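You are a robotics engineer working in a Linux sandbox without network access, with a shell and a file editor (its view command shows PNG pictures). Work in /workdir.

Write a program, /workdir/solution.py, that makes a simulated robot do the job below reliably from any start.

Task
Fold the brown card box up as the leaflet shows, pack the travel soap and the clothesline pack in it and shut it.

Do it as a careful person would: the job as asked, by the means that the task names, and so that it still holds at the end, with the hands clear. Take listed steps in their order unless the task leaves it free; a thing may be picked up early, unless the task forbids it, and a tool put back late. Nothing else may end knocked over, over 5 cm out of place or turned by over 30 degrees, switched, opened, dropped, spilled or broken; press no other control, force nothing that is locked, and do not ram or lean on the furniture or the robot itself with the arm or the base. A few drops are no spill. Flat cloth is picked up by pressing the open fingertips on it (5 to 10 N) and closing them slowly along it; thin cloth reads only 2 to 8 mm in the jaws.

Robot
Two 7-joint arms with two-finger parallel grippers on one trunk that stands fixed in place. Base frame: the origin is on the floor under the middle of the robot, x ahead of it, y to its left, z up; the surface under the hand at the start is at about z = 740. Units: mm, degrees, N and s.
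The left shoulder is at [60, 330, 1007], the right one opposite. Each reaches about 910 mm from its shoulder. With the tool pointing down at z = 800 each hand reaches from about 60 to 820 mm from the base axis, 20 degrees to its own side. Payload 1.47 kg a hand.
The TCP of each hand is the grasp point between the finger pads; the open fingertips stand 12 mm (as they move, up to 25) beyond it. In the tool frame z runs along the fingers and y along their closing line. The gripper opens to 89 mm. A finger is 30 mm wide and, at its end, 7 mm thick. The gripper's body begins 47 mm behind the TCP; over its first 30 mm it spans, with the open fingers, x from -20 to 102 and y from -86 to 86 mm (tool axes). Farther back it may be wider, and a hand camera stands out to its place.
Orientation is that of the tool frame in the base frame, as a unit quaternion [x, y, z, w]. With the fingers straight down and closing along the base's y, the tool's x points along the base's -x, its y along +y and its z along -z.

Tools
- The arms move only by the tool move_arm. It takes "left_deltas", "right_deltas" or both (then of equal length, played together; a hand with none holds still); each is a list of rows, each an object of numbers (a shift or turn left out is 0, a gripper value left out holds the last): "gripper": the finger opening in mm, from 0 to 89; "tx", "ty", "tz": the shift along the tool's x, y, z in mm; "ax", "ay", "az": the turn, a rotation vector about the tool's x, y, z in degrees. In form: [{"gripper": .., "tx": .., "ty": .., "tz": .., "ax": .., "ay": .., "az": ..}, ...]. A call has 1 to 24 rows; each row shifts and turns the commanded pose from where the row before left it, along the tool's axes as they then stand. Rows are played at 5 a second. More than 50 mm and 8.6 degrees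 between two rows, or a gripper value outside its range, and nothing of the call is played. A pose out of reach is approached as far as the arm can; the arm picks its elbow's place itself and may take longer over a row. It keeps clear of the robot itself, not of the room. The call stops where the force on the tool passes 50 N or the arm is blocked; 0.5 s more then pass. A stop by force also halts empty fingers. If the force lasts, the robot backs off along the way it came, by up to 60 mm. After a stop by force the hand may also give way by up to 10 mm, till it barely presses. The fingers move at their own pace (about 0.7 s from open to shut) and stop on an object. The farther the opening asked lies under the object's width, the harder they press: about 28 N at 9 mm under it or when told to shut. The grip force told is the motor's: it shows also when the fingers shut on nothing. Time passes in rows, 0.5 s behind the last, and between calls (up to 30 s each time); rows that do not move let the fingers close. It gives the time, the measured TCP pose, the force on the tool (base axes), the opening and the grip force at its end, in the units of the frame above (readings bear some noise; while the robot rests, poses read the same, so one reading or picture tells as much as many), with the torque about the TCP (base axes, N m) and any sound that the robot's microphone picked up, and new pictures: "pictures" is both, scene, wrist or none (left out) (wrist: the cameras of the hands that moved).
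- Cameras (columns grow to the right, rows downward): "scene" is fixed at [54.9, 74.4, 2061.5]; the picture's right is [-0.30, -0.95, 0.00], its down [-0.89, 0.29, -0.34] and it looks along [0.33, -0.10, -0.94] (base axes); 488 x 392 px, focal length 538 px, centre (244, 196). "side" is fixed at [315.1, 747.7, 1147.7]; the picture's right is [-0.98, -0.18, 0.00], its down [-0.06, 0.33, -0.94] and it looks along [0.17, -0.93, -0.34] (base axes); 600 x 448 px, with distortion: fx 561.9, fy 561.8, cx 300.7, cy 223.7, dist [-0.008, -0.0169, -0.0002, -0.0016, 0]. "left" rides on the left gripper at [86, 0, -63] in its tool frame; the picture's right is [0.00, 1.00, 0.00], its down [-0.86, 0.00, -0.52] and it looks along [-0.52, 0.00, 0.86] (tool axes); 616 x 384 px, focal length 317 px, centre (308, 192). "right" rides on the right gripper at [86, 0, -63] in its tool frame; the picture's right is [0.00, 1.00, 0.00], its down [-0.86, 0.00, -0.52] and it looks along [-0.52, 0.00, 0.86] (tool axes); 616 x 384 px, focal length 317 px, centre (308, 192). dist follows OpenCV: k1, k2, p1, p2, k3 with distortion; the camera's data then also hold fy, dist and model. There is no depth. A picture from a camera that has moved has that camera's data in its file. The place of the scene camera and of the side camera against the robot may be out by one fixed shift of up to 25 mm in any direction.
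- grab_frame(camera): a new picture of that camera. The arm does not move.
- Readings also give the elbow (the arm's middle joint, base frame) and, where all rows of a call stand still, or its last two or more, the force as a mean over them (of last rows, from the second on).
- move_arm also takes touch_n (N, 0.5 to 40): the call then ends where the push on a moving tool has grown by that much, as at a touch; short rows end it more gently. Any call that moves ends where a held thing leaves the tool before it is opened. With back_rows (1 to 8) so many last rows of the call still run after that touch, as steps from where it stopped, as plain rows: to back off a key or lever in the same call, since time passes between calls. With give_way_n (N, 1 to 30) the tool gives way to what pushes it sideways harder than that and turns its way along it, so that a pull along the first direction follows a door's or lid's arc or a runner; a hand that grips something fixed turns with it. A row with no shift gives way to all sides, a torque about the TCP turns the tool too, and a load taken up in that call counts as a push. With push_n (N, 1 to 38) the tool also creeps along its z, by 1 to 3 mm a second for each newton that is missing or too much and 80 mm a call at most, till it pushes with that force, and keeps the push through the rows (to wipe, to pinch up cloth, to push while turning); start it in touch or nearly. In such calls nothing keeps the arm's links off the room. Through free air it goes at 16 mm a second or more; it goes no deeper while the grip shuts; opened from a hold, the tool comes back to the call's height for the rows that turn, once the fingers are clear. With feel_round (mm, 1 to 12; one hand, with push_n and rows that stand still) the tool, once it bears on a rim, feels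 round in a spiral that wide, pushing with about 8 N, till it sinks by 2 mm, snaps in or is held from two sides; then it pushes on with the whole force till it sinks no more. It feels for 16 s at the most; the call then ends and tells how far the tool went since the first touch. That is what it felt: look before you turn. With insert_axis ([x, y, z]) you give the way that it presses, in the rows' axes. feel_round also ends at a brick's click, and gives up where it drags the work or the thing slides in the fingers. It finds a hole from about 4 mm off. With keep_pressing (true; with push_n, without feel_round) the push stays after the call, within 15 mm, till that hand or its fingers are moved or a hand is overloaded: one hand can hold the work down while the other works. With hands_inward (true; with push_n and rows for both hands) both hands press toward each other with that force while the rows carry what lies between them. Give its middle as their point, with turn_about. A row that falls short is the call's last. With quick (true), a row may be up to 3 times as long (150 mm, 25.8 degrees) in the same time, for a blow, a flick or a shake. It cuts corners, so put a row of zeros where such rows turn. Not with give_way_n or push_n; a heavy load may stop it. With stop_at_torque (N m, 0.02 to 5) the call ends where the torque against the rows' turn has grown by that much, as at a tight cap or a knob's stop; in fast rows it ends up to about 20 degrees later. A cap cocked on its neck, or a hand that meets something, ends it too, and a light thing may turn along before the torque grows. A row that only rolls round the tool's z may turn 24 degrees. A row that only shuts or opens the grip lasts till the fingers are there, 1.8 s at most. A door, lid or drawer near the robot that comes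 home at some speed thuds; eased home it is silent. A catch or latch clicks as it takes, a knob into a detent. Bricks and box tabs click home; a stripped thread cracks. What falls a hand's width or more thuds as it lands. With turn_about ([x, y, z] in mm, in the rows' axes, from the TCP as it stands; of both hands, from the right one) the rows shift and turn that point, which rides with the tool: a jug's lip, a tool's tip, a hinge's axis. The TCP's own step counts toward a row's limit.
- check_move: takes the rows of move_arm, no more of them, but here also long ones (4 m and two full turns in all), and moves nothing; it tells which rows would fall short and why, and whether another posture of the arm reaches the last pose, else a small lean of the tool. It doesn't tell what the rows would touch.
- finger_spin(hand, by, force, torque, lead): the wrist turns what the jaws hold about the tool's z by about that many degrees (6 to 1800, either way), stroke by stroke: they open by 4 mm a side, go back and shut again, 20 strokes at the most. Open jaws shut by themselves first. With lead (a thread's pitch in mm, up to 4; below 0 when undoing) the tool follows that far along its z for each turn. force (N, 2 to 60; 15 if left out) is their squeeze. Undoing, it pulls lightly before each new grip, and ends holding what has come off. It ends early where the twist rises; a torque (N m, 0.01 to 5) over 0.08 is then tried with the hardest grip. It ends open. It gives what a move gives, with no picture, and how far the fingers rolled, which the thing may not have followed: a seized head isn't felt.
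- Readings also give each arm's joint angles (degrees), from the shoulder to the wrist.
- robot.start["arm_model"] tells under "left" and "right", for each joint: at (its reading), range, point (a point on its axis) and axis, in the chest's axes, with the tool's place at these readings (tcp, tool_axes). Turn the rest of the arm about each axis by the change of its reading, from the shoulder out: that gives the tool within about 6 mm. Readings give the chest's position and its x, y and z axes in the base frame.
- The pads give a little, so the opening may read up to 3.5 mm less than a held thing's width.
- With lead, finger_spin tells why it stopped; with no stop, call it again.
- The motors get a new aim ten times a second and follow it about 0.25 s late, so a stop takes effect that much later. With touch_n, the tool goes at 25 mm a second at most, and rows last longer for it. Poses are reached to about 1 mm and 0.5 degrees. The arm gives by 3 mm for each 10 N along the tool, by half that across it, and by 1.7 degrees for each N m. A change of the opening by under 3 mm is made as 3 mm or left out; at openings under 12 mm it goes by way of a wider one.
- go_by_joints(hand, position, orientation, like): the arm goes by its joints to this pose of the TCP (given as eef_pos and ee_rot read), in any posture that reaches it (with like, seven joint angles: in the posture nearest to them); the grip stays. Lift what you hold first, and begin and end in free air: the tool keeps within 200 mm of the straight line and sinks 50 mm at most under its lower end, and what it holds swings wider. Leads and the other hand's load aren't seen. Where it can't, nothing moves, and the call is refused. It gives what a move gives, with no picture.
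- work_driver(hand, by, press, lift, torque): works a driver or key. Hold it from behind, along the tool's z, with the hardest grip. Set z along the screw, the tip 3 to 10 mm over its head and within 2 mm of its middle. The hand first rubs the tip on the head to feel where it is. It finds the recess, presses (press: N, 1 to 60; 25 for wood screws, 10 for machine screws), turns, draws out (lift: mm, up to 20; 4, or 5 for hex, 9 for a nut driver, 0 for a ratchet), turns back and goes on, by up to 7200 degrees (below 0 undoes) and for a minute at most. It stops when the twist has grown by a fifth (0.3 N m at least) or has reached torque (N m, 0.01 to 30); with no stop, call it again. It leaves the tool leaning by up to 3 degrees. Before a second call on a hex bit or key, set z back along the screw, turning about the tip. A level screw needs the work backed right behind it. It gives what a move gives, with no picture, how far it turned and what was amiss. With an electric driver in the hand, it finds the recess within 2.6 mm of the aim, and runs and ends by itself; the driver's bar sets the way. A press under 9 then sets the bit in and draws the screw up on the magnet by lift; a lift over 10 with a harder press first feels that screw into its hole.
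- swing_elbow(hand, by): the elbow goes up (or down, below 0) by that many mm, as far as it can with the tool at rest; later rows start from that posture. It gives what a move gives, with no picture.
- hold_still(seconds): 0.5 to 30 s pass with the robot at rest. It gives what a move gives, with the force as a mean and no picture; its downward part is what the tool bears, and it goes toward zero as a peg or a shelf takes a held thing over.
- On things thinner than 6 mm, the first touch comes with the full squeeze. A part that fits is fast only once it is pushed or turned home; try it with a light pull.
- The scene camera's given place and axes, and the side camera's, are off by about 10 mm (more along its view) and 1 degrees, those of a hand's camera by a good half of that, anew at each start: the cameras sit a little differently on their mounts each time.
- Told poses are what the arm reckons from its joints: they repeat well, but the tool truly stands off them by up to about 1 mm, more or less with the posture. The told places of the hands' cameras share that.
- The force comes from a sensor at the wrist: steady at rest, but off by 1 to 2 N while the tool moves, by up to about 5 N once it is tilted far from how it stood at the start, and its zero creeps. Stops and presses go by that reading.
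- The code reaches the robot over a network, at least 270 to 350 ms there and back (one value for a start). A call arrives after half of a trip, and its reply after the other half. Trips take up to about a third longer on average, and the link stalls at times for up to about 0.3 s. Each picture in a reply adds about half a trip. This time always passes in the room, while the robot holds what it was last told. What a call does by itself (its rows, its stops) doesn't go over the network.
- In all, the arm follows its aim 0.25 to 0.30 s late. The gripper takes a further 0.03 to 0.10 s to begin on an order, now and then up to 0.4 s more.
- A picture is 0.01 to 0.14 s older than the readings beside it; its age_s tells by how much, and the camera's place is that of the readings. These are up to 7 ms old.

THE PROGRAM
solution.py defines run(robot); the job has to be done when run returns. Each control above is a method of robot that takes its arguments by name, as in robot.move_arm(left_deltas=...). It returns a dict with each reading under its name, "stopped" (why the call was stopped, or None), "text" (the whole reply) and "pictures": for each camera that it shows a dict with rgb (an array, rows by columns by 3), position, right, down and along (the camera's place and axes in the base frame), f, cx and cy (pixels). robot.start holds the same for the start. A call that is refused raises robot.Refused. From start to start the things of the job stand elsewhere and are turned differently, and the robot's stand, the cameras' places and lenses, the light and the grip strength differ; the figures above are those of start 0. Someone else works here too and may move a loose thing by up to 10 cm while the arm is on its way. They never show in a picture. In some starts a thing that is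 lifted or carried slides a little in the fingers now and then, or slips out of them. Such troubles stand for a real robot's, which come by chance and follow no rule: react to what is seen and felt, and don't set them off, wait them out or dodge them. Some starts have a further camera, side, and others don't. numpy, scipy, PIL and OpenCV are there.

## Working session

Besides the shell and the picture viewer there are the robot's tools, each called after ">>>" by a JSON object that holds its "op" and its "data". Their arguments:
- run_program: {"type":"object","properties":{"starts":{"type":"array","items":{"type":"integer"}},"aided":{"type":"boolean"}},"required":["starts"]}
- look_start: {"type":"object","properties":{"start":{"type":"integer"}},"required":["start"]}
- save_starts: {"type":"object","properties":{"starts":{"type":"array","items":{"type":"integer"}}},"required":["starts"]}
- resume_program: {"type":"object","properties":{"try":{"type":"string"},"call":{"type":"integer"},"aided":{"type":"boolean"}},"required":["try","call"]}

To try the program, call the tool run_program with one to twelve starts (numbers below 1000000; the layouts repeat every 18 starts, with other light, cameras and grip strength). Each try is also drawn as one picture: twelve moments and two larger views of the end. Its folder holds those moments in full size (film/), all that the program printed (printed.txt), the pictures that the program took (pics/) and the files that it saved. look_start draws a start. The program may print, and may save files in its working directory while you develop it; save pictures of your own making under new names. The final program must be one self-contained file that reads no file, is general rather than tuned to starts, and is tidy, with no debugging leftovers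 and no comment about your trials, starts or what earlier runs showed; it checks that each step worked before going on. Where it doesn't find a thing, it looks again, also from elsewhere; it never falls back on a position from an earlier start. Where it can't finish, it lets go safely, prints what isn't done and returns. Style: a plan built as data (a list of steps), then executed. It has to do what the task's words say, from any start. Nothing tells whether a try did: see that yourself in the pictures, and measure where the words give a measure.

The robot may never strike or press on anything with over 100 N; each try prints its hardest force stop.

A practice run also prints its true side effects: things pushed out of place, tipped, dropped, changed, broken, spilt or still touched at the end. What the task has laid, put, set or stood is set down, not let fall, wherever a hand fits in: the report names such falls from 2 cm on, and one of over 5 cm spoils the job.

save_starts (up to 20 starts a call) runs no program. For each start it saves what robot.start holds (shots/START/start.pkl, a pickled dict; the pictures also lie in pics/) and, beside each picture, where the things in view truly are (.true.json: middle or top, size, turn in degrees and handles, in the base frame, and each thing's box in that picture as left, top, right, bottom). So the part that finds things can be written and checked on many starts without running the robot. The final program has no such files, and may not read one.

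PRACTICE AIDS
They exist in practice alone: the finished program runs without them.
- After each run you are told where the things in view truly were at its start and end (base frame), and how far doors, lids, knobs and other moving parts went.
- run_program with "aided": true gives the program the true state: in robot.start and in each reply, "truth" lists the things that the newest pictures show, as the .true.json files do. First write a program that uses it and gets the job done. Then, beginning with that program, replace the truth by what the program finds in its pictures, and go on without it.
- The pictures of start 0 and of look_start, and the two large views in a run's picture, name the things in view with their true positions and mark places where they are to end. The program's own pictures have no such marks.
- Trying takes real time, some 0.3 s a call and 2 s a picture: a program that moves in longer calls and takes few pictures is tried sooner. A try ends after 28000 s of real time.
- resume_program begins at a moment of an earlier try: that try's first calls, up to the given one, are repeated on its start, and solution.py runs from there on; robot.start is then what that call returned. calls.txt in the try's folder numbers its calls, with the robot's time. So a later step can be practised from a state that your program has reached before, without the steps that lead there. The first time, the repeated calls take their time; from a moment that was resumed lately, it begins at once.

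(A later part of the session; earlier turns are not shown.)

```bash
cd /workdir && sed -n 1,480p solution.py
```

```text
"""Folds the card box as its leaflet shows, packs the soap and the clothesline in it and shuts it."""
import re
from collections import namedtuple
from contextlib import suppress

import cv2
import numpy as np
from scipy import ndimage
from scipy.optimize import least_squares
from scipy.spatial import ConvexHull
from scipy.spatial.transform import Rotation

# ---------------------------------------------------------------- geometry


def vec(*a):
    return np.array(a, float)


def unit(v):
    return np.asarray(v, float) / np.linalg.norm(v)


def sin(deg):
    return np.sin(np.radians(deg))


def cos(deg):
    return np.cos(np.radians(deg))


def atan(y, x):
    return np.degrees(np.arctan2(y, x))


def wrap(deg, period=360):
    return (deg + period / 2) % period - period / 2


def turn(rotvec):
    return Rotation.from_rotvec(rotvec, degrees=True).as_matrix()


def rotvec(R):
    return Rotation.from_matrix(R).as_rotvec(degrees=True)


X, Y, Z = np.eye(3)


def aim(fingers, camera):
    """Tool axes with the fingers along one direction and the camera towards another."""
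    z = unit(fingers)
    x = unit(camera - z * (camera @ z))
    return np.column_stack([x, np.cross(z, x), z])


def lean(towards, deg):
    """Direction of fingers that point down from a hand leaning towards a side."""
    return -towards * sin(deg) - Z * cos(deg)


class Frame:
    """A place on the table: origin and turn about the vertical."""

    def __init__(self, origin, yaw):
        self.origin, self.yaw, self.axes = np.array(origin, float), float(yaw), turn(Z * yaw)

    def world(self, p):
        return self.origin + np.asarray(p, float) @ self.axes.T

    def local(self, p):
        return (np.asarray(p, float) - self.origin) @ self.axes

    def moved(self, x, y, yaw):
        return Frame(self.world((x, y, 0)), self.yaw + yaw)

    def near(self, other, mm, deg):
        return np.linalg.norm(self.origin - other.origin) < mm and abs(wrap(self.yaw - other.yaw)) < deg


class Failed(Exception):
    """A step did not work."""


class Slipped(Failed):
    """What was between a hand's fingers has left them, in a certain row of a move."""

    def __init__(self, side, row=0):
        super().__init__(f"the {side} hand lost its hold")
        self.side, self.row = side, row


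# ---------------------------------------------------------------- the arms

FINGER_WIDTH, TIP_THICK, FINGER_THICK = 30.0, 7.0, 13.0
WIDE_OPEN, ROWS_A_CALL = 89.0, 24


def fingertips(opening=0.0):
    """The point between the fingertips in the tool frame; the linkage moves it as the jaws open."""
    return vec(0, 0, np.sqrt(55 ** 2 - (opening / 2 - 9) ** 2) - 29.9)


class Arm:
    """One arm. Places are those of a point on the tool, in a frame on the table."""

    def __init__(self, rig, side):
        self.rig, self.side, self.sign = rig, side, 1 if side == "left" else -1
        self.shoulder = rig.start["chest position"] + vec(*rig.start["arm_model"][side]["point"][0]) @ rig.start["chest axes"]
        self.frame, self.point = Frame((0, 0, 0), 0), fingertips()
        self.zero, self.preload = np.zeros(3), None
        self.sync()

    def read(self, name):
        return np.array(self.rig.state[f"{self.side}_{name}"])

    def pose(self):
        return self.read("eef_pos"), Rotation.from_quat(self.read("ee_rot")).as_matrix()

    def sync(self):
        self.p, self.R = self.pose()

    def use(self, frame, point=None):
        self.frame, self.point = frame, fingertips() if point is None else point

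    def at(self):
        p, R = self.pose()
        return self.frame.local(p + R @ self.point)

    def aimed(self):
        return self.frame.local(self.p + self.R @ self.point)

    def axes(self):
        return self.frame.axes.T @ self.R

    def tare(self):
        self.zero = self.read("wrist_force")

    def force(self):
        """The force on the tool since the last tare."""
        return (self.read("wrist_force") - self.zero) @ self.frame.axes

    def homewards(self, place):
        """The level way from a place to the shoulder."""
        return (self.frame.local(self.shoulder) - place) * (1, 1, 0)

    def wrist(self, p, R):
        """How far the wrist is rolled in a pose; its stop lies where the camera points back at the shoulder."""
        x, y, _ = (p - self.shoulder) * (1, 1, 0) @ R
        return atan(y, x)

    def rows(self, place, axes, grip, step, fast_turn=8.0):
        """Rows from the commanded pose to the next one; the wrist rolls the way its stop allows."""
        R0, p0 = self.R, self.p + self.R @ self.point
        R1, p1 = R0 if axes is None else self.frame.axes @ axes, self.frame.world(place)
        normal = np.cross(R0[:, 2], R1[:, 2])
        swing = normal * atan(np.linalg.norm(normal), R0[:, 2] @ R1[:, 2]) / max(np.linalg.norm(normal), 1e-9)
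        rest = (turn(swing) @ R0).T @ R1
        roll = atan(rest[1, 0], rest[0, 0])

        def pose(part):
            R = turn(swing * part) @ R0 @ turn(Z * roll * part)
            return p0 + (p1 - p0) * part - R @ self.point, R

        if abs(roll) > 30:
            course = [self.sign * self.read("joint angles")[6], *(self.wrist(*pose(part)) for part in np.linspace(0, 1, 9))]
            end = np.unwrap(course, period=360)[-1]
            if abs(end) > 190:
                roll += 360 * np.sign(end)
        count = int(np.ceil(max(np.linalg.norm(p1 - p0) / step, np.hypot(np.linalg.norm(swing), roll) / fast_turn, 1)))
        rows = []
        for i in range(1, count + 1):
            p, R = pose(i / count)
            values = np.r_[self.R.T @ (p - self.p), rotvec(self.R.T @ R)]
            rows.append(dict(zip(("tx", "ty", "tz", "ax", "ay", "az"), map(float, values))))
            if grip is not None:
                rows[-1]["gripper"] = float(grip)
            self.p, self.R = p, R
        return rows

    def play(self, rows, **options):
        """Plays rows; tells whether a touch that was asked for ended them."""
        for i in range(0, len(rows), ROWS_A_CALL):
            reply = self.rig.do("move_arm", **{f"{self.side}_deltas": rows[i:i + ROWS_A_CALL]}, **options)
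            if reply["stopped"] or "out of reach" in reply["text"]:
                short = np.linalg.norm(self.pose()[0] - self.p)
                self.sync()
                if reply["stopped"] and "as was asked" in reply["stopped"]:
                    return True
                if reply["stopped"] and "left the tool" in reply["stopped"]:
                    row, side = re.search(r"row (\d+) \((left|right)|$", reply["stopped"]).groups()
                    raise Slipped(side or self.side, i + int(row or 0))
                if reply["stopped"] or short > 6:
                    raise Failed(f"the {self.side} arm fell short: {reply['stopped'] or 'out of reach'}")
        return False

    def route(self, way, step, grip=None):
        """Rows through a list of (place, tool axes or None) or (place, tool axes or None, opening)."""
        return [row for place, axes, *opening in way for row in self.rows(place, axes, opening[0] if opening else grip, step)]

    def follow(self, way, step=40.0, grip=None, **options):
        """Follows waypoints; goes on where only the other hand's hold has ended the move."""
        legs = [self.route([point], step, grip) for point in way]
        try:
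            return self.play(sum(legs, []), **options)
        except Slipped as slip:
            if slip.side == self.side:
                raise
            return self.follow(way[np.searchsorted(np.cumsum([len(leg) for leg in legs]), slip.row):], step, grip, **options)

    def insist(self, way, step):
        """Follows waypoints one by one, also where card that the jaws brush past counts as lost."""
        for point in way:
            for _ in range(4):
                try:
                    self.follow([point], step)
                    break
                except Slipped:
                    continue

    def go(self, place, axes=None, **options):
        return self.follow([(place, axes)], **options)

    def shift(self, by, **options):
        return self.go(self.aimed() + by, **options)

    def grip(self, opening):
        with suppress(Slipped):
            self.play([{"gripper": float(opening)}])

    def way_up(self, height):
        """Straight up past the card; higher up the arm reaches less far, so a far hand then comes nearer."""
        self.sync()
        here = self.aimed()
        home = self.homewards(here)
        nearer = unit(home) * max(np.linalg.norm(home) - 660, 0)
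        return [(here * (1, 1, 0) + Z * z + nearer * np.clip(z / 100 - 1, 0, 1), None)
                for z in sorted({min(height, 100), height}) if z > here[2] + 5]

    def over(self, place, axes, height, grip=None):
        """Goes up to a clear height and across to stand above a place."""
        self.follow(self.way_up(height), step=20)
        self.go(vec(place[0], place[1], max(height, place[2])), axes, grip=grip)

    def travel(self, place, axes, height, grip=None):
        """Goes over a place and feels its way down to it."""
        self.over(place, axes, height, grip)
        self.tare()
        if self.aimed()[2] > place[2] + 1 and self.go(place, step=10, touch_n=6):
            raise Failed(f"the {self.side} hand met something on its way down")

    def settle(self, place, tries=2, within=0.8, only=(1, 1, 1)):
        """Corrects the command till the tool, loaded or not, stands at a place."""
        for _ in range(tries):
            miss = (place - self.at()) * only
            if np.linalg.norm(miss) < within:
                break
            self.shift(miss * min(1, 10 / np.linalg.norm(miss)), step=4)

    def give(self, force):
        """How far a fingertip gives way to a force; a push towards the shoulder also lowers it."""
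        out = -unit(self.homewards(self.at()))
        return 0.52 * force + 0.12 * out * (force @ out) + 0.3 * (out * force[2] + Z * (force @ out))

    def bear(self, force, by=0.0):
        """Moves a fingertip that is in touch, and sets the force on it."""
        self.shift(by - self.give(force - self.force()), step=5)

    def press(self, newtons, shift=(0, 0, 0), rows=5):
        """Presses straight down, and goes on pressing while the other hand works; tells whether the press holds."""
        step = dict(zip(("tx", "ty", "tz"), map(float, self.R.T @ self.frame.axes @ shift / rows)))
        reply = self.rig.do("move_arm", **{f"{self.side}_deltas": [step] * rows + [{}] * 2}, push_n=float(newtons),
                            keep_pressing=True, insert_axis=[float(v) for v in -self.R[2]])
        self.preload = np.zeros(3) if reply["stopped"] else vec(*shift) + (0 if self.preload is None else self.preload)
        self.sync()
        return not reply["stopped"]

    def ease(self):
        """Takes a press back the way it was built up, so that nothing is dragged."""
        self.sync()
        free = self.aimed() - self.preload + Z * self.force()[2] * 0.65
        self.follow([(free, None), (free + Z * 15, None)], step=6)
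        self.preload = None
        self.sync()


class Rig:
    """The robot, its latest readings and the clicks heard so far."""

    def __init__(self, robot):
        self.robot, self.start, self.state, self.clicks = robot, robot.start, robot.start, 0
        self.left, self.right = self.arms = Arm(self, "left"), Arm(self, "right")

    def do(self, call, **arguments):
        try:
            reply = getattr(self.robot, call)(**arguments)
        except self.robot.Refused as refusal:
            self.left.sync()
            self.right.sync()
            raise Failed(f"the robot refused a call: {refusal}") from refusal
        self.clicks += sum(line.count("click") for line in reply["text"].splitlines() if line.startswith("heard"))
        if "left_eef_pos" in reply:
            self.state = reply
        return reply

    def together(self, ways, step=40.0, grip=None, **options):
        """Both hands go through their waypoints at once."""
        both = [arm.route(way, step, grip) for arm, way in zip(self.arms, ways)]
        count = max(map(len, both))
        left, right = (rows + [{}] * (count - len(rows)) for rows in both)
        for i in range(0, count, ROWS_A_CALL):
            reply = self.do("move_arm", left_deltas=left[i:i + ROWS_A_CALL], right_deltas=right[i:i + ROWS_A_CALL], **options)
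            if reply["stopped"] or "out of reach" in reply["text"]:
                self.left.sync()
                self.right.sync()
                raise Failed(f"the arms fell short: {reply['stopped'] or 'out of reach'}")


# ---------------------------------------------------------------- the box
# Box frame: origin on the table under the middle of the floor, y towards the lid, z up.

TABLE, CARD = 740.0, 3.0
HALF_X, HALF_Y, SIDE, EAR_Y, SLOT_Y = 81.5, 86.5, 58.0, 83.3, -79.7
FRONT = (57.9, 6.8, 56.8)                   # front wall, wall top, inner wall
BACK, LID, FLAP, WING_X, WING = 58.3, 163.0, 49.5, 77.0, 49.5
LID_Y, FLAP_Y = HALF_Y + BACK, HALF_Y + BACK + LID
HANDS = {1: "right", -1: "left"}


class Crease:
    """A level crease, and the panels beyond it as they turn up."""

    def __init__(self, at, out, lengths):
        self.at, self.out, self.lengths = vec(*at, CARD / 2), out, np.atleast_1d(lengths)

    def ray(self, angle):
        return self.out * cos(angle) + Z * sin(angle)

    def edge(self, angles, short=0.0):
        """The last panel's edge, or a place short of it, with the creases at these angles."""
        totals = np.cumsum(angles)
        return self.at + sum(n * self.ray(a) for n, a in zip(self.lengths, totals)) - short * self.ray(totals[-1])

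    def back(self, angles, short):
        """A place on the last panel's outer face."""
        return self.edge(angles, short) + CARD / 2 * self.ray(np.sum(angles) - 90)


Panel = namedtuple("Panel", "parent out outline")


def build_panels():
    """The flat card's panels. An outline begins and ends on the crease that joins the panel to its parent."""
    def mirrored(*points):
        return np.array([*points, *((-x, y) for x, y in points[::-1])])

    top, inner, end = -HALF_Y - np.cumsum(FRONT)
    panels = {"floor": Panel(None, Y, mirrored((HALF_X, -HALF_Y), (HALF_X, HALF_Y))),
              "front wall": Panel("floor", -Y, mirrored((HALF_X, -HALF_Y), (HALF_X, top))),
              "wall top": Panel("front wall", -Y, mirrored((HALF_X, top), (HALF_X, inner))),
              "inner wall": Panel("wall top", -Y, mirrored((79, inner), (76, end), (62, end - 3), (27, end - 3), (24, end))),
              "back wall": Panel("floor", Y, mirrored((HALF_X, HALF_Y), (HALF_X, LID_Y))),
              "lid": Panel("back wall", Y, mirrored((WING_X, LID_Y), (WING_X, FLAP_Y))),
              "flap": Panel("lid", Y, mirrored((72, FLAP_Y), (61, FLAP_Y + FLAP)))}
    for sx, hand in HANDS.items():
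        rim, wing = HALF_X + SIDE, WING_X + WING
        panels[f"{hand} side"] = Panel("floor", X * sx, vec(
            (HALF_X, -EAR_Y), (rim, -EAR_Y), (rim, EAR_Y), (HALF_X, EAR_Y)) * (sx, 1))
        panels[f"{hand} wing"] = Panel("lid", X * sx, vec(
            (WING_X, 150), (98, 159), (117, 179), (wing, 203), (wing, 281), (WING_X, 299)) * (sx, 1))
        for sy, word in ((1, "back"), (-1, "front")):
            panels[f"{hand} {word} ear"] = Panel(f"{hand} side", Y * sy, vec(
                (84.5, EAR_Y), (84.5, 143), (126, 143), (137.5, 128), (rim, EAR_Y)) * (sx, sy))
    return panels


PANELS = build_panels()


def placed(angles):
    """For each panel the turn and the shift that take it from the flat card to its place in the box frame."""
    places = {None: (np.eye(3), np.zeros(3))}
    for name, (parent, out, outline) in PANELS.items():
        (R, t), hinge, bend = places[parent], vec(*outline[0], CARD / 2), turn(np.cross(out, Z) * angles[name])
        places[name] = R @ bend, t + R @ (hinge - bend @ hinge)
    return [np.array(part) for part in zip(*(places[name] for name in PANELS))]


class Blank:
    """The card's cut edges and creases in short pieces, and how they look to a camera."""

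    BAND, RIM, EDGE, FOLD = range(4)        # dark line, corrugated cut, outline on the table, outer corner
    PIECE, CORNER = 28.0, vec(-200, -260)

    def __init__(self):
        self.chart = np.full((660, 400), -1, np.int16)
        for i, panel in enumerate(PANELS.values()):
            cv2.fillPoly(self.chart, [np.round(panel.outline - self.CORNER).astype(np.int32)], i)
        pieces = [(0, ((26 * sx, SLOT_Y), (63 * sx, SLOT_Y)), (0, -1), True) for sx in HANDS]
        for i, (parent, _, outline) in enumerate(PANELS.values()):
            for k, (a, b) in enumerate(zip(outline, np.roll(outline, -1, 0))):
                out, crease = unit((b[1] - a[1], a[0] - b[0])), bool(parent) and k == len(outline) - 1
                out *= np.sign(out @ (a - outline.mean(0)))
                stops = np.linspace(a, b, int(round(np.linalg.norm(b - a) / self.PIECE)) + 1)
                pieces += [(i, (p, q), out, crease) for p, q in zip(stops, stops[1:])
                           if crease or self.panel_at((p + q) / 2 + out * 1.5) < 0]
        self.panel, ends, out, self.crease = map(np.array, zip(*pieces))
        self.ends, self.out = np.insert(ends, 2, CARD / 2, axis=2), np.insert(out, 2, 0, axis=1)

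    def panel_at(self, points):
        cell = np.clip(np.round(points[..., :2] - self.CORNER), 0, (399, 659)).astype(int)
        return self.chart[cell[..., 1], cell[..., 0]]

    def lead(self, places, eye, points):
        """How far before each point the line of sight meets another panel; below 0 behind it, nan if it meets none."""
        R, t = places
        start, end = np.einsum("pji,pj->pi", R, eye - t)[:, None], (points - t[:, None]) @ R
        part = (CARD / 2 - start[..., 2]) / (end[..., 2] - start[..., 2] + 1e-9)
        index = np.arange(len(R))[:, None]
        met = (self.panel_at(start + (end - start) * part[..., None]) == index) & (part > 0) & (self.panel != index)
        return (1 - np.fmin.reduce(np.where(met, part, np.nan))) * np.linalg.norm(points - eye, axis=1)

    def marks(self, angles, eye):
        """What shows from a place in the box frame: kinds, panels, and both ends and an outer point on the flat card."""
        places = placed(angles)
        R, t = (part[self.panel] for part in places)
        bend = np.array([angles[name] for name in PANELS])[self.panel]
        middle, out = np.einsum("nij,nj->ni", R, self.ends.mean(1)) + t, np.einsum("nij,nj->ni", R, self.out)
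        sight = (eye - middle) / np.linalg.norm(eye - middle, axis=1, keepdims=True)
        face, cut = np.sum(R[..., 2] * sight, 1), np.sum(out * sight, 1)
        beyond, low = self.lead(places, eye, middle + out * 7), middle[:, 2] < 8
        corner = self.crease & (bend > 45)
        cases = (                           # when, kind, and where: towards the inner face and outwards, in half thicknesses
            (corner & (cut - face > -0.3), self.FOLD, -1, 1),
            (corner & (face > 0.1) & (cut < -0.1), self.BAND, 1, -1),
            (self.crease & ~corner & (np.abs(face) > 0.25), self.BAND, np.sign(face), 0),
            (self.crease, -1, 0, 0),
            (low & (np.abs(beyond) < 5), self.BAND, np.sign(face), 1),
            (~low & (cut > 0.35) & (np.abs(self.out[:, 0]) > 0.5), self.RIM, 0, 0),
            (cut > 0.1, self.BAND, 0, 0),
            (np.isnan(beyond) & (np.abs(face) > 0.3), self.EDGE, np.sign(face), 0))
        when, *values = zip(*cases)
        kind, lift, spread = (np.select(when, choices, -1) for choices in values)
        shift = (Z * lift[:, None] + self.out * spread[:, None]) * CARD / 2
        points = np.concatenate([self.ends, (self.ends.mean(1) + self.out)[:, None]], 1) + shift[:, None]
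        hidden = self.lead(places, eye, middle + np.einsum("nij,nj->ni", R, shift)) > np.where(kind == self.RIM, 0, 4)
        shown = (kind >= 0) & ~hidden
        return kind[shown], self.panel[shown], points[shown]


BLANK = Blank()


# ---------------------------------------------------------------- seeing

CELL = 3.0
GROUND = np.dstack(np.meshgrid(np.arange(60, 1000, CELL), np.arange(-780, 560, CELL), TABLE))
FLAT = dict.fromkeys(PANELS, 0.0)
WHITE = vec(-0.18, 0, 0.25)     # as measured from the table's colour
SEEN, SURE = 0.17, 0.28         # the mean merit of its marks from which the box counts as seen, and beyond doubt


def blur(image, sigma):
    return cv2.GaussianBlur(image.astype(np.float32), (0, 0), sigma)


def pick(image, pixels):
    """The image's values at an array of places."""
    grid = pixels.reshape(-1, pixels.shape[-2], 2).astype(np.float32)
    return cv2.remap(image, grid, None, cv2.INTER_LINEAR).reshape(pixels.shape[:-1] + image.shape[2:])


class View:
    """A picture of a hand's camera. Colours are logarithms, measured from the table's."""

    def __init__(self, picture, table_colour, mount):
        self.picture, self.mount = picture, mount
        self.colour = np.log(picture["rgb"] + 4.0) - table_colour
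        red, green, blue = np.moveaxis(blur(self.colour, 1.5), 2, 0)
```

```bash
cd /workdir && sed -n 481,930p solution.py
```

```text
        self.light, self.tint = blur(self.colour.mean(2), 0.6), blur(self.colour[..., 0] - self.colour[..., 2], 1)
        brown = (red - blue > np.interp(green, [-1.2, -0.6], [-0.07, -0.22])) & (red - green > -0.13) & (green - blue < 0.4)
        self.brown = cv2.morphologyEx(brown.astype(np.float32), cv2.MORPH_CLOSE, np.ones((5, 5)))
        self.channels = np.dstack([self.light, self.tint, cv2.erode(self.brown, np.ones((7, 7)), borderValue=0)])

    def camera(self, mount=None):
        """The camera's place and axes, with the error of its mount taken out."""
        mount = self.mount if mount is None else mount
        axes = np.column_stack([self.picture[key] for key in ("right", "down", "along")])
        return self.picture["position"] + axes @ mount[:3], axes @ turn(mount[3:])

    def project(self, points, mount=None):
        eye, axes = self.camera(mount)
        p = (points - eye) @ axes
        return p[..., :2] / np.maximum(p[..., 2:], 1) * self.picture["f"] + (self.picture["cx"] - 0.5, self.picture["cy"] - 0.5)


class Sighting:
    """The marks of the box that a view should show, and how well it shows each of them a little to either side."""

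    CHANCE = vec(0.5, 0.35, 0.25, 0.6)      # for each kind of mark, the strength that tells neither for nor against it

    def __init__(self, view, box, angles, reach):
        self.view, self.box, self.angles, self.reach = view, box, angles, reach
        kind, self.panel, self.points = BLANK.marks(angles, box.local(view.camera()[0]))
        a, b, outer = np.moveaxis(self.pixels(box, angles), 1, 0)
        self.middle, length = (a + b) / 2, np.linalg.norm(b - a, axis=1, keepdims=True) + 1e-6
        self.across = (b - a)[:, ::-1] * (1, -1) / length
        self.across *= np.sign(np.sum(self.across * (outer - self.middle), 1, keepdims=True))
        along = a[:, None] + (b - a)[:, None] * np.linspace(0.05, 0.95, 14)[:, None]
        grid = along[:, :, None] + self.across[:, None, None] * np.arange(-reach - 7, reach + 8)[:, None]
        light, tint, brown = np.moveaxis(pick(view.channels, grid), 3, 0)

        def smooth(rows, sigma, order=0):
            return ndimage.gaussian_filter1d(rows, sigma, order=order, mode="nearest")

        def peak(rows, width):
            return rows - np.maximum(np.roll(rows, width, 1), np.roll(rows, -width, 1))

        level = light.mean(1)
        strength = np.choose(kind[:, None], [
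            smooth(level, 2.2, 2) / 0.004, peak(smooth(np.abs(light[:, 2:] - light[:, :-2]).mean(1), 1), 5) / 0.08,
            smooth(tint.mean(1) + 0.5 * level, 1.8, 1) / 0.02, np.abs(smooth(level, 1.2, 1)) / 0.04])[:, 7:-7]
        self.kind, self.valid = kind, (brown.min(1) > 0.5)[:, 7:-7] & (length > 7)
        self.merit = np.where(self.valid, np.maximum(strength, 0) / np.hypot(strength, 1) - self.CHANCE[kind, None], 0)

    def pixels(self, box, angles, mount=None):
        R, t = (part[self.panel] for part in placed(angles))
        return self.view.project(box.world(self.points @ R.transpose(0, 2, 1) + t[:, None]), mount)

    def offsets(self, box, angles, mount=None):
        """How far each mark would lie to the side if the box, its creases or the camera stood otherwise."""
        return np.sum((self.pixels(box, angles, mount)[:, :2].mean(1) - self.middle) * self.across, 1)

    def score(self):
        return self.merit.max(1).sum()

    def quality(self):
        """The mean merit of the marks in view."""
        return self.score() / max(self.valid[:, self.reach].sum(), 15)

    def best_place(self):
        """The nearby place of the box at which its marks show best, and their score there."""
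        steps = np.mgrid[-14:14.1:1.4, -14:14.1:1.4, -4:4.1:0.5].reshape(3, -1).T
        slopes = np.array([self.offsets(self.box.moved(*step), self.angles) for step in np.eye(3)])
        columns = np.clip(np.round(steps @ slopes) + self.reach, 0, 2 * self.reach).astype(int)
        merit = ndimage.maximum_filter1d(self.merit, 3)
        scores = merit[np.arange(len(merit)), columns].sum(1) - np.linalg.norm(steps * (0.08, 0.08, 0.2), axis=1)
        return self.box.moved(*steps[scores.argmax()]), scores.max()

    def found(self):
        """Where each mark truly lies to the side, and how much that counts."""
        rows, best = np.arange(len(self.merit)), self.merit.argmax(1)
        inner = np.clip(best, 1, 2 * self.reach - 1)
        before, top, after = (self.merit[rows, inner + k] for k in (-1, 0, 1))
        whole = (best == inner) & self.valid[rows, inner - 1] & self.valid[rows, inner + 1]
        fraction = (after - before) / np.maximum(4 * top - 2 * (before + after), 1e-6)
        return inner - self.reach + fraction, np.maximum(top, 0) * whole


def adjust(sightings, state, spread, slack=1.0):
    """The changes that bring the marks onto what the views show; state(change, sighting) gives box, angles and mount."""
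    targets = [sighting.found() for sighting in sightings]

    def misses(change):
        miss = np.concatenate([(s.offsets(*state(change, s)) - offset) * (weight > 0)
                               for s, (offset, weight) in zip(sightings, targets)])
        weights = np.concatenate([weight for _, weight in targets])
        return np.r_[np.sign(miss) * slack * np.sqrt(4 * weights * np.log1p((miss / slack) ** 2)), change / spread]

    return least_squares(misses, np.zeros(len(spread)), x_scale=spread, max_nfev=30).x


def fit_box(view, box, angles, names):
    """The sighting with the box's place and the named creases' angles as a view shows them, or None."""
    def state(change, _):
        return box.moved(*change[:3]), {**angles, **{name: angles[name] + by for name, by in zip(names, change[3:])}}

    expected, fits = (box, angles), []
    for reach, turns in ((0, (0,)), (104, (-8, 0, 8))):
        box, angles = expected
        shifts = np.arange(-reach, reach + 1, 26)
        starts = [box.moved(x, y, yaw) for x in shifts for y in shifts for yaw in turns]
        box, _ = max((Sighting(view, start, angles, 36).best_place() for start in starts), key=lambda place: place[1])
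        for name in names:
            trials = np.arange(-16 if "ear" in name else -2, 125, 1 if name in ("back wall", "lid") else 2)
            angles = max(({**angles, name: angle} for angle in trials),
                         key=lambda a: Sighting(view, box, a, 3).score() - min(abs(a[name] - angles[name]) / 20, 1))
        for slack in (5, 3, 3):
            box, angles = state(adjust([Sighting(view, box, angles, slack)], state, vec(8, 8, 3, *[8] * len(names))), None)
        fits.append(Sighting(view, box, angles, 2))
        if fits[-1].quality() > SURE:
            break
    best = max(fits, key=Sighting.score)
    return best if best.quality() > SEEN else None


def matches(top, shape, reach, yaws):
    """Places where a flat shape, given as a test of points, stands out on a top view; the best come first."""
    steps, found = np.arange(-(reach // CELL), reach // CELL + 1) * CELL, []
    for yaw in yaws:
        inside = shape(np.dstack(np.meshgrid(steps, steps, 0)) @ turn(Z * yaw))
        match = cv2.filter2D(top, -1, blur(inside, 1.5) - blur(inside, 8), borderType=cv2.BORDER_CONSTANT)
        found.append((match.max(), Frame(GROUND.reshape(-1, 3)[match.argmax()], yaw)))
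    return [place for _, place in sorted(found, key=lambda pair: -pair[0])]


def find_card(views):
    """The flat card's place: it is paler than the wood, and its creases tell the likely places apart."""
    def paleness(view):
        _, tint, brown = np.moveaxis(pick(view.channels, view.project(GROUND)), 2, 0)
        return np.clip(blur(tint * brown, 8) / (blur(brown, 8) + 1e-6) - tint, -0.04, 0.04) * (brown > 0.99)

    likely = matches(sum(map(paleness, views)), lambda points: BLANK.panel_at(points) >= 0, 390, range(0, 360, 4))[:8]
    return max(likely, key=lambda place: sum(Sighting(view, place, FLAT, 36).best_place()[1] for view in views))


def corners(thing, goods):
    return thing.world(vec(*((x, y, z) for x in (-0.5, 0.5) for y in (-0.5, 0.5) for z in (0, 1))) * goods.size + Z * 5)


def find_goods(view, goods):
    """The place of a pack that lies flat, x along its length, or None. White, as of its stripe or of glare, tells nothing."""
    red, green, blue = np.moveaxis(blur(view.colour - WHITE, 0.8), 2, 0)
    hue, chroma = atan(green - blue, red - green), np.hypot(green - blue, red - green)
    hued = (hue > goods.hues[0]) & (hue < goods.hues[1])
    own, other = hued & (chroma > goods.chroma), ~hued & (chroma > 0.12)
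    top = pick(own.astype(np.float32), view.project(GROUND + Z * goods.size[2]))
    guess = matches(top, lambda points: np.all(np.abs(points) < vec(*goods.size) / 2, 2), 100, range(0, 180, 10))[0]
    outline = view.project(corners(guess, goods))
    pixels = np.argwhere(own | other)[::2, ::-1]
    pixels = pixels[np.all((pixels > outline.min(0) - 25) & (pixels < outline.max(0) + 25), 1)]
    truly = own[pixels[:, 1], pixels[:, 0]]
    if truly.sum() < 100:
        return None

    def covered(change, soft):
        sides = ConvexHull(view.project(corners(guess.moved(*change), goods))).equations
        return np.clip(0.5 - np.max(pixels @ sides[:, :2].T + sides[:, 2], 1) / soft, 0, 1)

    change = np.zeros(3)
    for soft in (12, 3):
        change = least_squares(lambda c: covered(c, soft) - truly, change).x
    inside = covered(change, 3) > 0.5
    return guess.moved(*change) if np.sum(inside & truly) > 0.7 * np.sum(inside | truly) else None


class Table:
    """Where the table's top is bare, or bears nothing but the flat card."""

    def __init__(self, views):
        def bare(view):
            bright = blur(view.light, 2) > np.percentile(view.light[view.brown > 0], 70) - 0.3
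            return pick(view.brown * bright, view.project(GROUND))

        self.taken = ndimage.binary_opening(sum(map(bare, views)) < 0.5, np.ones((3, 3))).astype(np.float32)

    def room(self, wish, xs, ys):
        """The place near a wished one where the box, its lid to the right, has so much room along its own axes."""
        (left, right), (front, back) = np.round(vec(xs, ys) / CELL).astype(int)
        overlap = cv2.boxFilter(self.taken, -1, (right - left, back - front), anchor=(right, back), normalize=False)
        distance = np.linalg.norm(GROUND[..., :2] - wish, axis=2)
        return Frame(GROUND.reshape(-1, 3)[np.where(distance < 160, 3 * overlap + distance, np.inf).argmin()], 180)


class Eyes:
    """The two hand cameras, and what is known of how they sit on their mounts."""

    MOUNT_ERROR = vec(4, 4, 4, 0.4, 0.4, 0.4)

    def __init__(self, rig):
        self.rig, self.colours, self.mounts = rig, {}, {arm.side: np.zeros(6) for arm in rig.arms}

    def take(self, arm):
        picture = self.rig.do("grab_frame", camera=arm.side)["pictures"][arm.side]
        self.colours.setdefault(arm.side, np.median(np.log(picture["rgb"][120:230, 100:-100] + 4.0), axis=(0, 1)))
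        return View(picture, self.colours[arm.side], self.mounts[arm.side])

    def calibrate(self, views, box, least):
        """Measures the flat card's place and the cameras' mounts together, on views of which so many must show it."""
        def state(change, sighting):
            first = 3 if sighting.view.mount is self.mounts["left"] else 9
            return box.moved(*change[:3]), FLAT, sighting.view.mount + change[first:first + 6]

        places, before = [box] * len(views), {side: mount.copy() for side, mount in self.mounts.items()}
        for _ in range(2):
            places = [Sighting(view, place, FLAT, 36).best_place()[0] for view, place in zip(views, places)]
        for reach, slack in ((4, 10), (5, 2), (3, 1)):
            sightings = [Sighting(view, place, FLAT, reach) for view, place in zip(views, places)]
            change = adjust(sightings, state, np.r_[30, 30, 10, self.MOUNT_ERROR, self.MOUNT_ERROR], slack)
            box = box.moved(*change[:3])
            self.mounts["left"] += change[3:9]
            self.mounts["right"] += change[9:]
            places = [box] * len(views)
        if sum(Sighting(view, box, FLAT, 2).quality() > SEEN for view in views) < least:
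            for side, mount in before.items():
                self.mounts[side][:] = mount
            raise Failed("the views do not agree on the card")
        return box


# ---------------------------------------------------------------- moves on the card

HOLD = 30.0                     # newtons with which one hand holds the card down
WALL_GRIP = vec(0, -83, 40)     # where the left hand takes the rolled front wall
PINCH = vec(-48, -83, 23)       # where it keeps that wall together while the right hand presses it home
FRONT_CREASE = Crease((0, -HALF_Y), -Y, FRONT)
LID_CREASE = Crease((0, HALF_Y), Y, (BACK, LID))


def sprung(angle):
    """The angle at which a crease comes to rest after it has been bent so far."""
    return max(0.57 * (angle - 13.5), 0)


def drag(rig, box, goal, spots):
    """Both hands, standing above their spots, press on the flat card and slide it over the table."""
    shift, yaw = box.local(goal.origin), wrap(goal.yaw - box.yaw)
    count = int(np.ceil(max(np.linalg.norm(shift) / 5, abs(yaw) / 1.3, 1)))
    for arm, (spot, camera) in zip(rig.arms, spots):
        arm.use(box)
        arm.travel(vec(*spot, 14), aim(-Z, camera), 90, grip=0)
    rig.together([[(vec(*spot, CARD - 1), None)] for spot, _ in spots], step=4)
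    parts = np.r_[0, 0, 0, np.linspace(0, 1, count + 1), 1, 1]
    rig.together([[(turn(Z * yaw * part) @ vec(*spot, CARD - 1) + shift * part, turn(Z * yaw * part) @ aim(-Z, camera))
                   for part in parts] for spot, camera in spots], step=np.inf, push_n=14.0)
    rig.together([arm.way_up(25) for arm in rig.arms], step=6)


def hold_down(arm, box, spot, side, tilt):
    """Sets the shut fingers on the card, the hand leaning to one side, and presses."""
    arm.use(box, fingertips() + X * 12)
    arm.travel(vec(*spot, 14), aim(lean(side, tilt), side), 85, grip=0)
    arm.tare()
    arm.go(vec(*spot, 0), step=4)
    arm.press(14)
    brace(arm, np.zeros(3))


def brace(arm, against):
    """Presses hard, and sideways against a push that is to come; an arm that gives way too far presses less."""
    hold = HOLD
    for _ in range(6):
        force = arm.force()
        miss = against + force * (1, 1, 0)
        if force[2] > hold - 6 and np.linalg.norm(miss) < 3:
            return
        if not arm.press(hold, (0.45 * miss - arm.give(Z * (hold - force[2]))) * (1, 1, 0)):
            hold -= 3
    if arm.force()[2] < HOLD / 2:
        raise Failed("the card is not held down")


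def flank(out, camera):
    """The lower edge of the shut fingers' flank that faces the box."""
    return fingertips() + Y * np.sign(-out @ aim(-Z, camera)[:, 1]) * TIP_THICK


def stroke(arm, crease, camera, push, upto=57):
    """Pushes a finger's flank against a flat panel's edge and takes the edge up by friction.

    Gives the last angle at which the edge was felt."""
    out, edge = crease.out, crease.edge([0])
    foot = edge * (1, 1, 0)
    arm.follow([(foot + out * 16 + Z * max(arm.aimed()[2], 8), aim(lean(out, -3), camera)),
                (foot + out * 12 + Z * 8, None)], step=20)
    arm.tare()
    arm.bear(Z * 5, foot + out * 10 - arm.at())
    for _ in range(4):
        if abs(arm.force()[2] - 5) < 2.5:
            break
        arm.bear(Z * 5)
    arm.bear(Z * 6 + out * 6, out * ((foot - arm.at()) @ out))
    for _ in range(5):
        if np.linalg.norm(arm.force() - Z * 4 - out * push) < 2.5:
            break
        arm.bear(Z * 4 + out * push)
    slack, felt = arm.at() - edge, 0.0
    for _ in range(15):
        chord, force = arm.at() - slack - crease.at, arm.force()
        angle, radius = atan(chord[2], chord @ out), np.hypot(chord[2], chord @ out)
        if force @ out < 1.5:
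            break
        felt = angle
        if angle > upto - 6:
            break
        ahead = min(angle + 6 + angle / 3, upto)
        lift = max(-force @ crease.ray(angle + 90), 0)
        arm.bear(push * crease.ray(ahead) - lift * crease.ray(ahead + 90), radius * (crease.ray(ahead) - crease.ray(angle)))
    return felt


def get_under(arm, crease, camera, push, flat):
    """Sets a finger down before a panel's edge; a flat panel is first bent till that edge stays clear of the table."""
    clear = (crease.edge([0]) + crease.out * 16) * (1, 1, 0)
    arm.use(arm.frame, flank(crease.out, camera))
    arm.travel(clear + Z * (25 if flat else 4), aim(-Z, camera), 100, grip=0)
    if not flat:
        return sprung(57)
    for _ in range(4):
        felt = stroke(arm, crease, camera, push)
        if felt > 40:
            arm.follow([(clear + Z * arm.aimed()[2], aim(-Z, camera)), (clear + Z * 4, None)], step=20)
            return sprung(felt)
    raise Failed("a panel could not be lifted off the table")


def scoop(arm, crease, steps):
    """The fingertip's way for taking a raised edge on with the thick of the finger: (shape, force) for each step."""
    below = crease.out * (FINGER_THICK - TIP_THICK) - Z * (crease.edge(steps[0][0])[2] - 4)
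    return [(crease.edge(shape) + below - arm.give(crease.out * force), None) for shape, force in steps]


def fold_panel(arm, crease, camera, slide, over, seconds, tilt, flat):
    """Folds a panel so far over that it springs back to where it is wanted."""
    rest = get_under(arm, crease, camera, 13, flat)
    way = scoop(arm, crease, [([rest], 6), ([rest + 10], 6), ([47], 5), ([60], 4)])
    way += [(crease.back([a], np.interp(a, [75, 125], [18, 7])) + slide * (a > 80),
             aim(lean(crease.out, np.interp(a, [80, 110], [0, tilt])), camera)) for a in np.linspace(75, over, 8)]
    arm.follow(way, step=8)
    arm.settle(way[-1][0], tries=1)
    arm.rig.do("hold_still", seconds=seconds)
    way = [crease.back([a], np.interp(a, [95, 125], [4.5, 7])) + slide for a in np.linspace(over, 90, 9)[1:]]
    arm.follow([(place, None) for place in way + [way[-1] + crease.out * 32]], step=7)


def fold_ear(arm, sx, sy, over):
    """Sweeps an ear of a standing side round its upright crease."""
    hinge = vec(sx * HALF_X, sy * EAR_Y, 0)

    def place(angle, gap=0.0):
        along, normal = vec(-sx * sin(angle), sy * cos(angle), 0), vec(sx * cos(angle), sy * sin(angle), 0)
        corner = vec(sx * FINGER_THICK * np.clip((90 - angle) / 12, -1, 1), sy * FINGER_WIDTH / 2 * np.clip(angle / 12, 0, 1), 0)
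        reach = np.interp(angle, [0, 12, 78, 102, 130], [38, 34, 50, 32, 44])
        return hinge + along * reach + normal * (CARD / 2 + gap) + corner + Z * np.interp(angle, [70, 110], [20, 10])

    arm.travel(place(0, 38), aim(lean(Y * sy, 12), Y * sy), 90, grip=0)
    arm.follow([(place(a), None) for a in np.linspace(0, over, 16)], step=8)
    arm.rig.do("hold_still", seconds=5)
    arm.follow([(place(a) * (1, 1, 0) + Z * 10, None) for a in np.linspace(over, 65, 10)[1:]], step=10)


def set_upright(arm, sx, sy):
    """Pushes a side in till its folded ear stands on the floor; a raised ear would be in the wall top's way."""
    out, upright = X * sx, vec(sx * (HALF_X + CARD / 2 + FINGER_THICK), sy * 82, 42)
    arm.travel(upright + out * 18, aim(lean(Y * sy, 12), Y * sy), 80, grip=0)
    arm.go(upright - out * 2, step=5)
    for _ in range(3):
        arm.bear(out * 6.5)
    arm.go(upright + out * 18, step=5)


def straddle(arm, shape, reach, gap, push):
    """Waypoint of the tool's centre with the open jaws across the front wall.

    One fingertip bears on the inner wall, so far beyond its crease; the other stands off the front wall by the gap."""
    slope = sum(shape)
    pad = FRONT_CREASE.back(shape, FRONT[2] - reach) - Y * np.interp(slope, [170, 190], [TIP_THICK, 0])
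    opening = max(pad[1] + HALF_Y + CARD / 2 + gap, 0)
    middle = pad + X * PINCH[0] - Y * opening / 2 - arm.give(FRONT_CREASE.ray(slope - 90) * push)
    return middle + fingertips(opening), aim(-Z, -X), opening


def check_pinch(arm):
    if not 6 < arm.read("width") < 14:
        raise Failed("the rolled front wall is not between the fingers")


def raise_front(arm, flat):
    """Takes the front wall up by the inner wall's edge, and begins to turn that over the ears."""
    rest = get_under(arm, Crease((0, -HALF_Y - FRONT[0]), -Y, sum(FRONT[1:])), -X, 9, flat)
    way = scoop(arm, FRONT_CREASE, [((0, 0, rest), 2), ((4, 10, 32), 4), ((14, 13, 38), 4), ((35, 13, 40), 3)])
    way += [(FRONT_CREASE.back(shape, short) - Y * off, None)
            for shape, short, off in (((55, 12, 40), 18, 3), ((72, 12, 40), 16, 0), ((90, 14, 40), 14, 0))]
    arm.follow(way, step=8)
    arm.use(arm.frame, np.zeros(3))
    here, (place, _, opening) = arm.aimed(), straddle(arm, (90, 14, 40), 42, 14, 0)
    arm.follow([(here + (place - here) * part, None, opening * part) for part in np.linspace(0.25, 1, 7)])
    arm.insist([straddle(arm, shape, 41, 14, 3) for shape in ((90, 25, 45), (90, 35, 55))], step=6)


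def catch_front(arm, angle):
    """Takes a front wall that was rolled and has sprung out between the open jaws, and stands it up again."""
    wall, axes, across = Crease((0, -HALF_Y), -Y, FRONT[0]), aim(lean(-Y, 20), -X), vec(0, cos(20), sin(20))
    way = [(wall.back([a], 13) + X * PINCH[0] + across * opening / 2 - axes @ fingertips(opening), axes, opening)
           for a, opening in zip((*np.linspace(angle - 18, 90, 7), 90, 90), (80,) * 7 + (64, 50))]
    arm.use(arm.frame, np.zeros(3))
    arm.travel(way[0][0], axes, 130, grip=80)
    arm.insist(way, step=6)


def close_front(arm):
    """Turns the inner wall down behind the ears, and ends with it and the front wall pinched together."""
    arm.insist([straddle(arm, shape, reach, gap, 3) for shape, reach, gap in (
        ((90, 45, 65), 42, 8), ((90, 55, 72), 45, 2), ((90, 65, 75), 49, 1), ((90, 70, 78), 51, 0))], step=6)
    with suppress(Failed):                  # the wall may jolt the other hand as it snaps in
        arm.insist([(vec(PINCH[0], -HALF_Y - CARD / 2 + opening / 2, z) + fingertips(opening), None, opening)
                    for opening, z in ((30, 16), (24, 17), (18, 19), (13, 22))], step=6)
    arm.insist([(PINCH + fingertips(9) - Z * down, None, opening) for opening, down in ((9, 0), (4, 0), (4, 7))], step=4)
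    check_pinch(arm)


def press_top(rig):
    """The right hand presses the wall top down while the left one works its pinch, till the tabs click into their slots."""
    arm, top, behind, upright = rig.right, vec(58, -82, 70), vec(58, 110, 90), aim(-Z, -Y)
    arm.use(arm.frame)
    arm.over(behind, None, 90, grip=0)
    arm.use(arm.frame, flank(-X, -Y))
    arm.go(behind, upright)
    arm.travel(top, aim(lean(X, 28), -Y), 85)
    arm.tare()
    arm.go(top - Z * 10, step=4)
    arm.press(14)
    for opening in (16, 2) * 4:             # a firm pinch brings the tabs over their slots, a loose one lets them sink
        if not rig.clicks:
            rig.left.grip(opening)
        if not rig.clicks:
            brace(arm, np.zeros(3))
    arm.ease()
    arm.follow([(top + Z * 15, None), (behind, upright)], step=15)


def take_wall(arm, box, place):
    arm.use(box)
    arm.travel(place, aim(-Z, -X), 90, grip=34)
    arm.grip(2)
    check_pinch(arm)


def leave_wall(arm):
```

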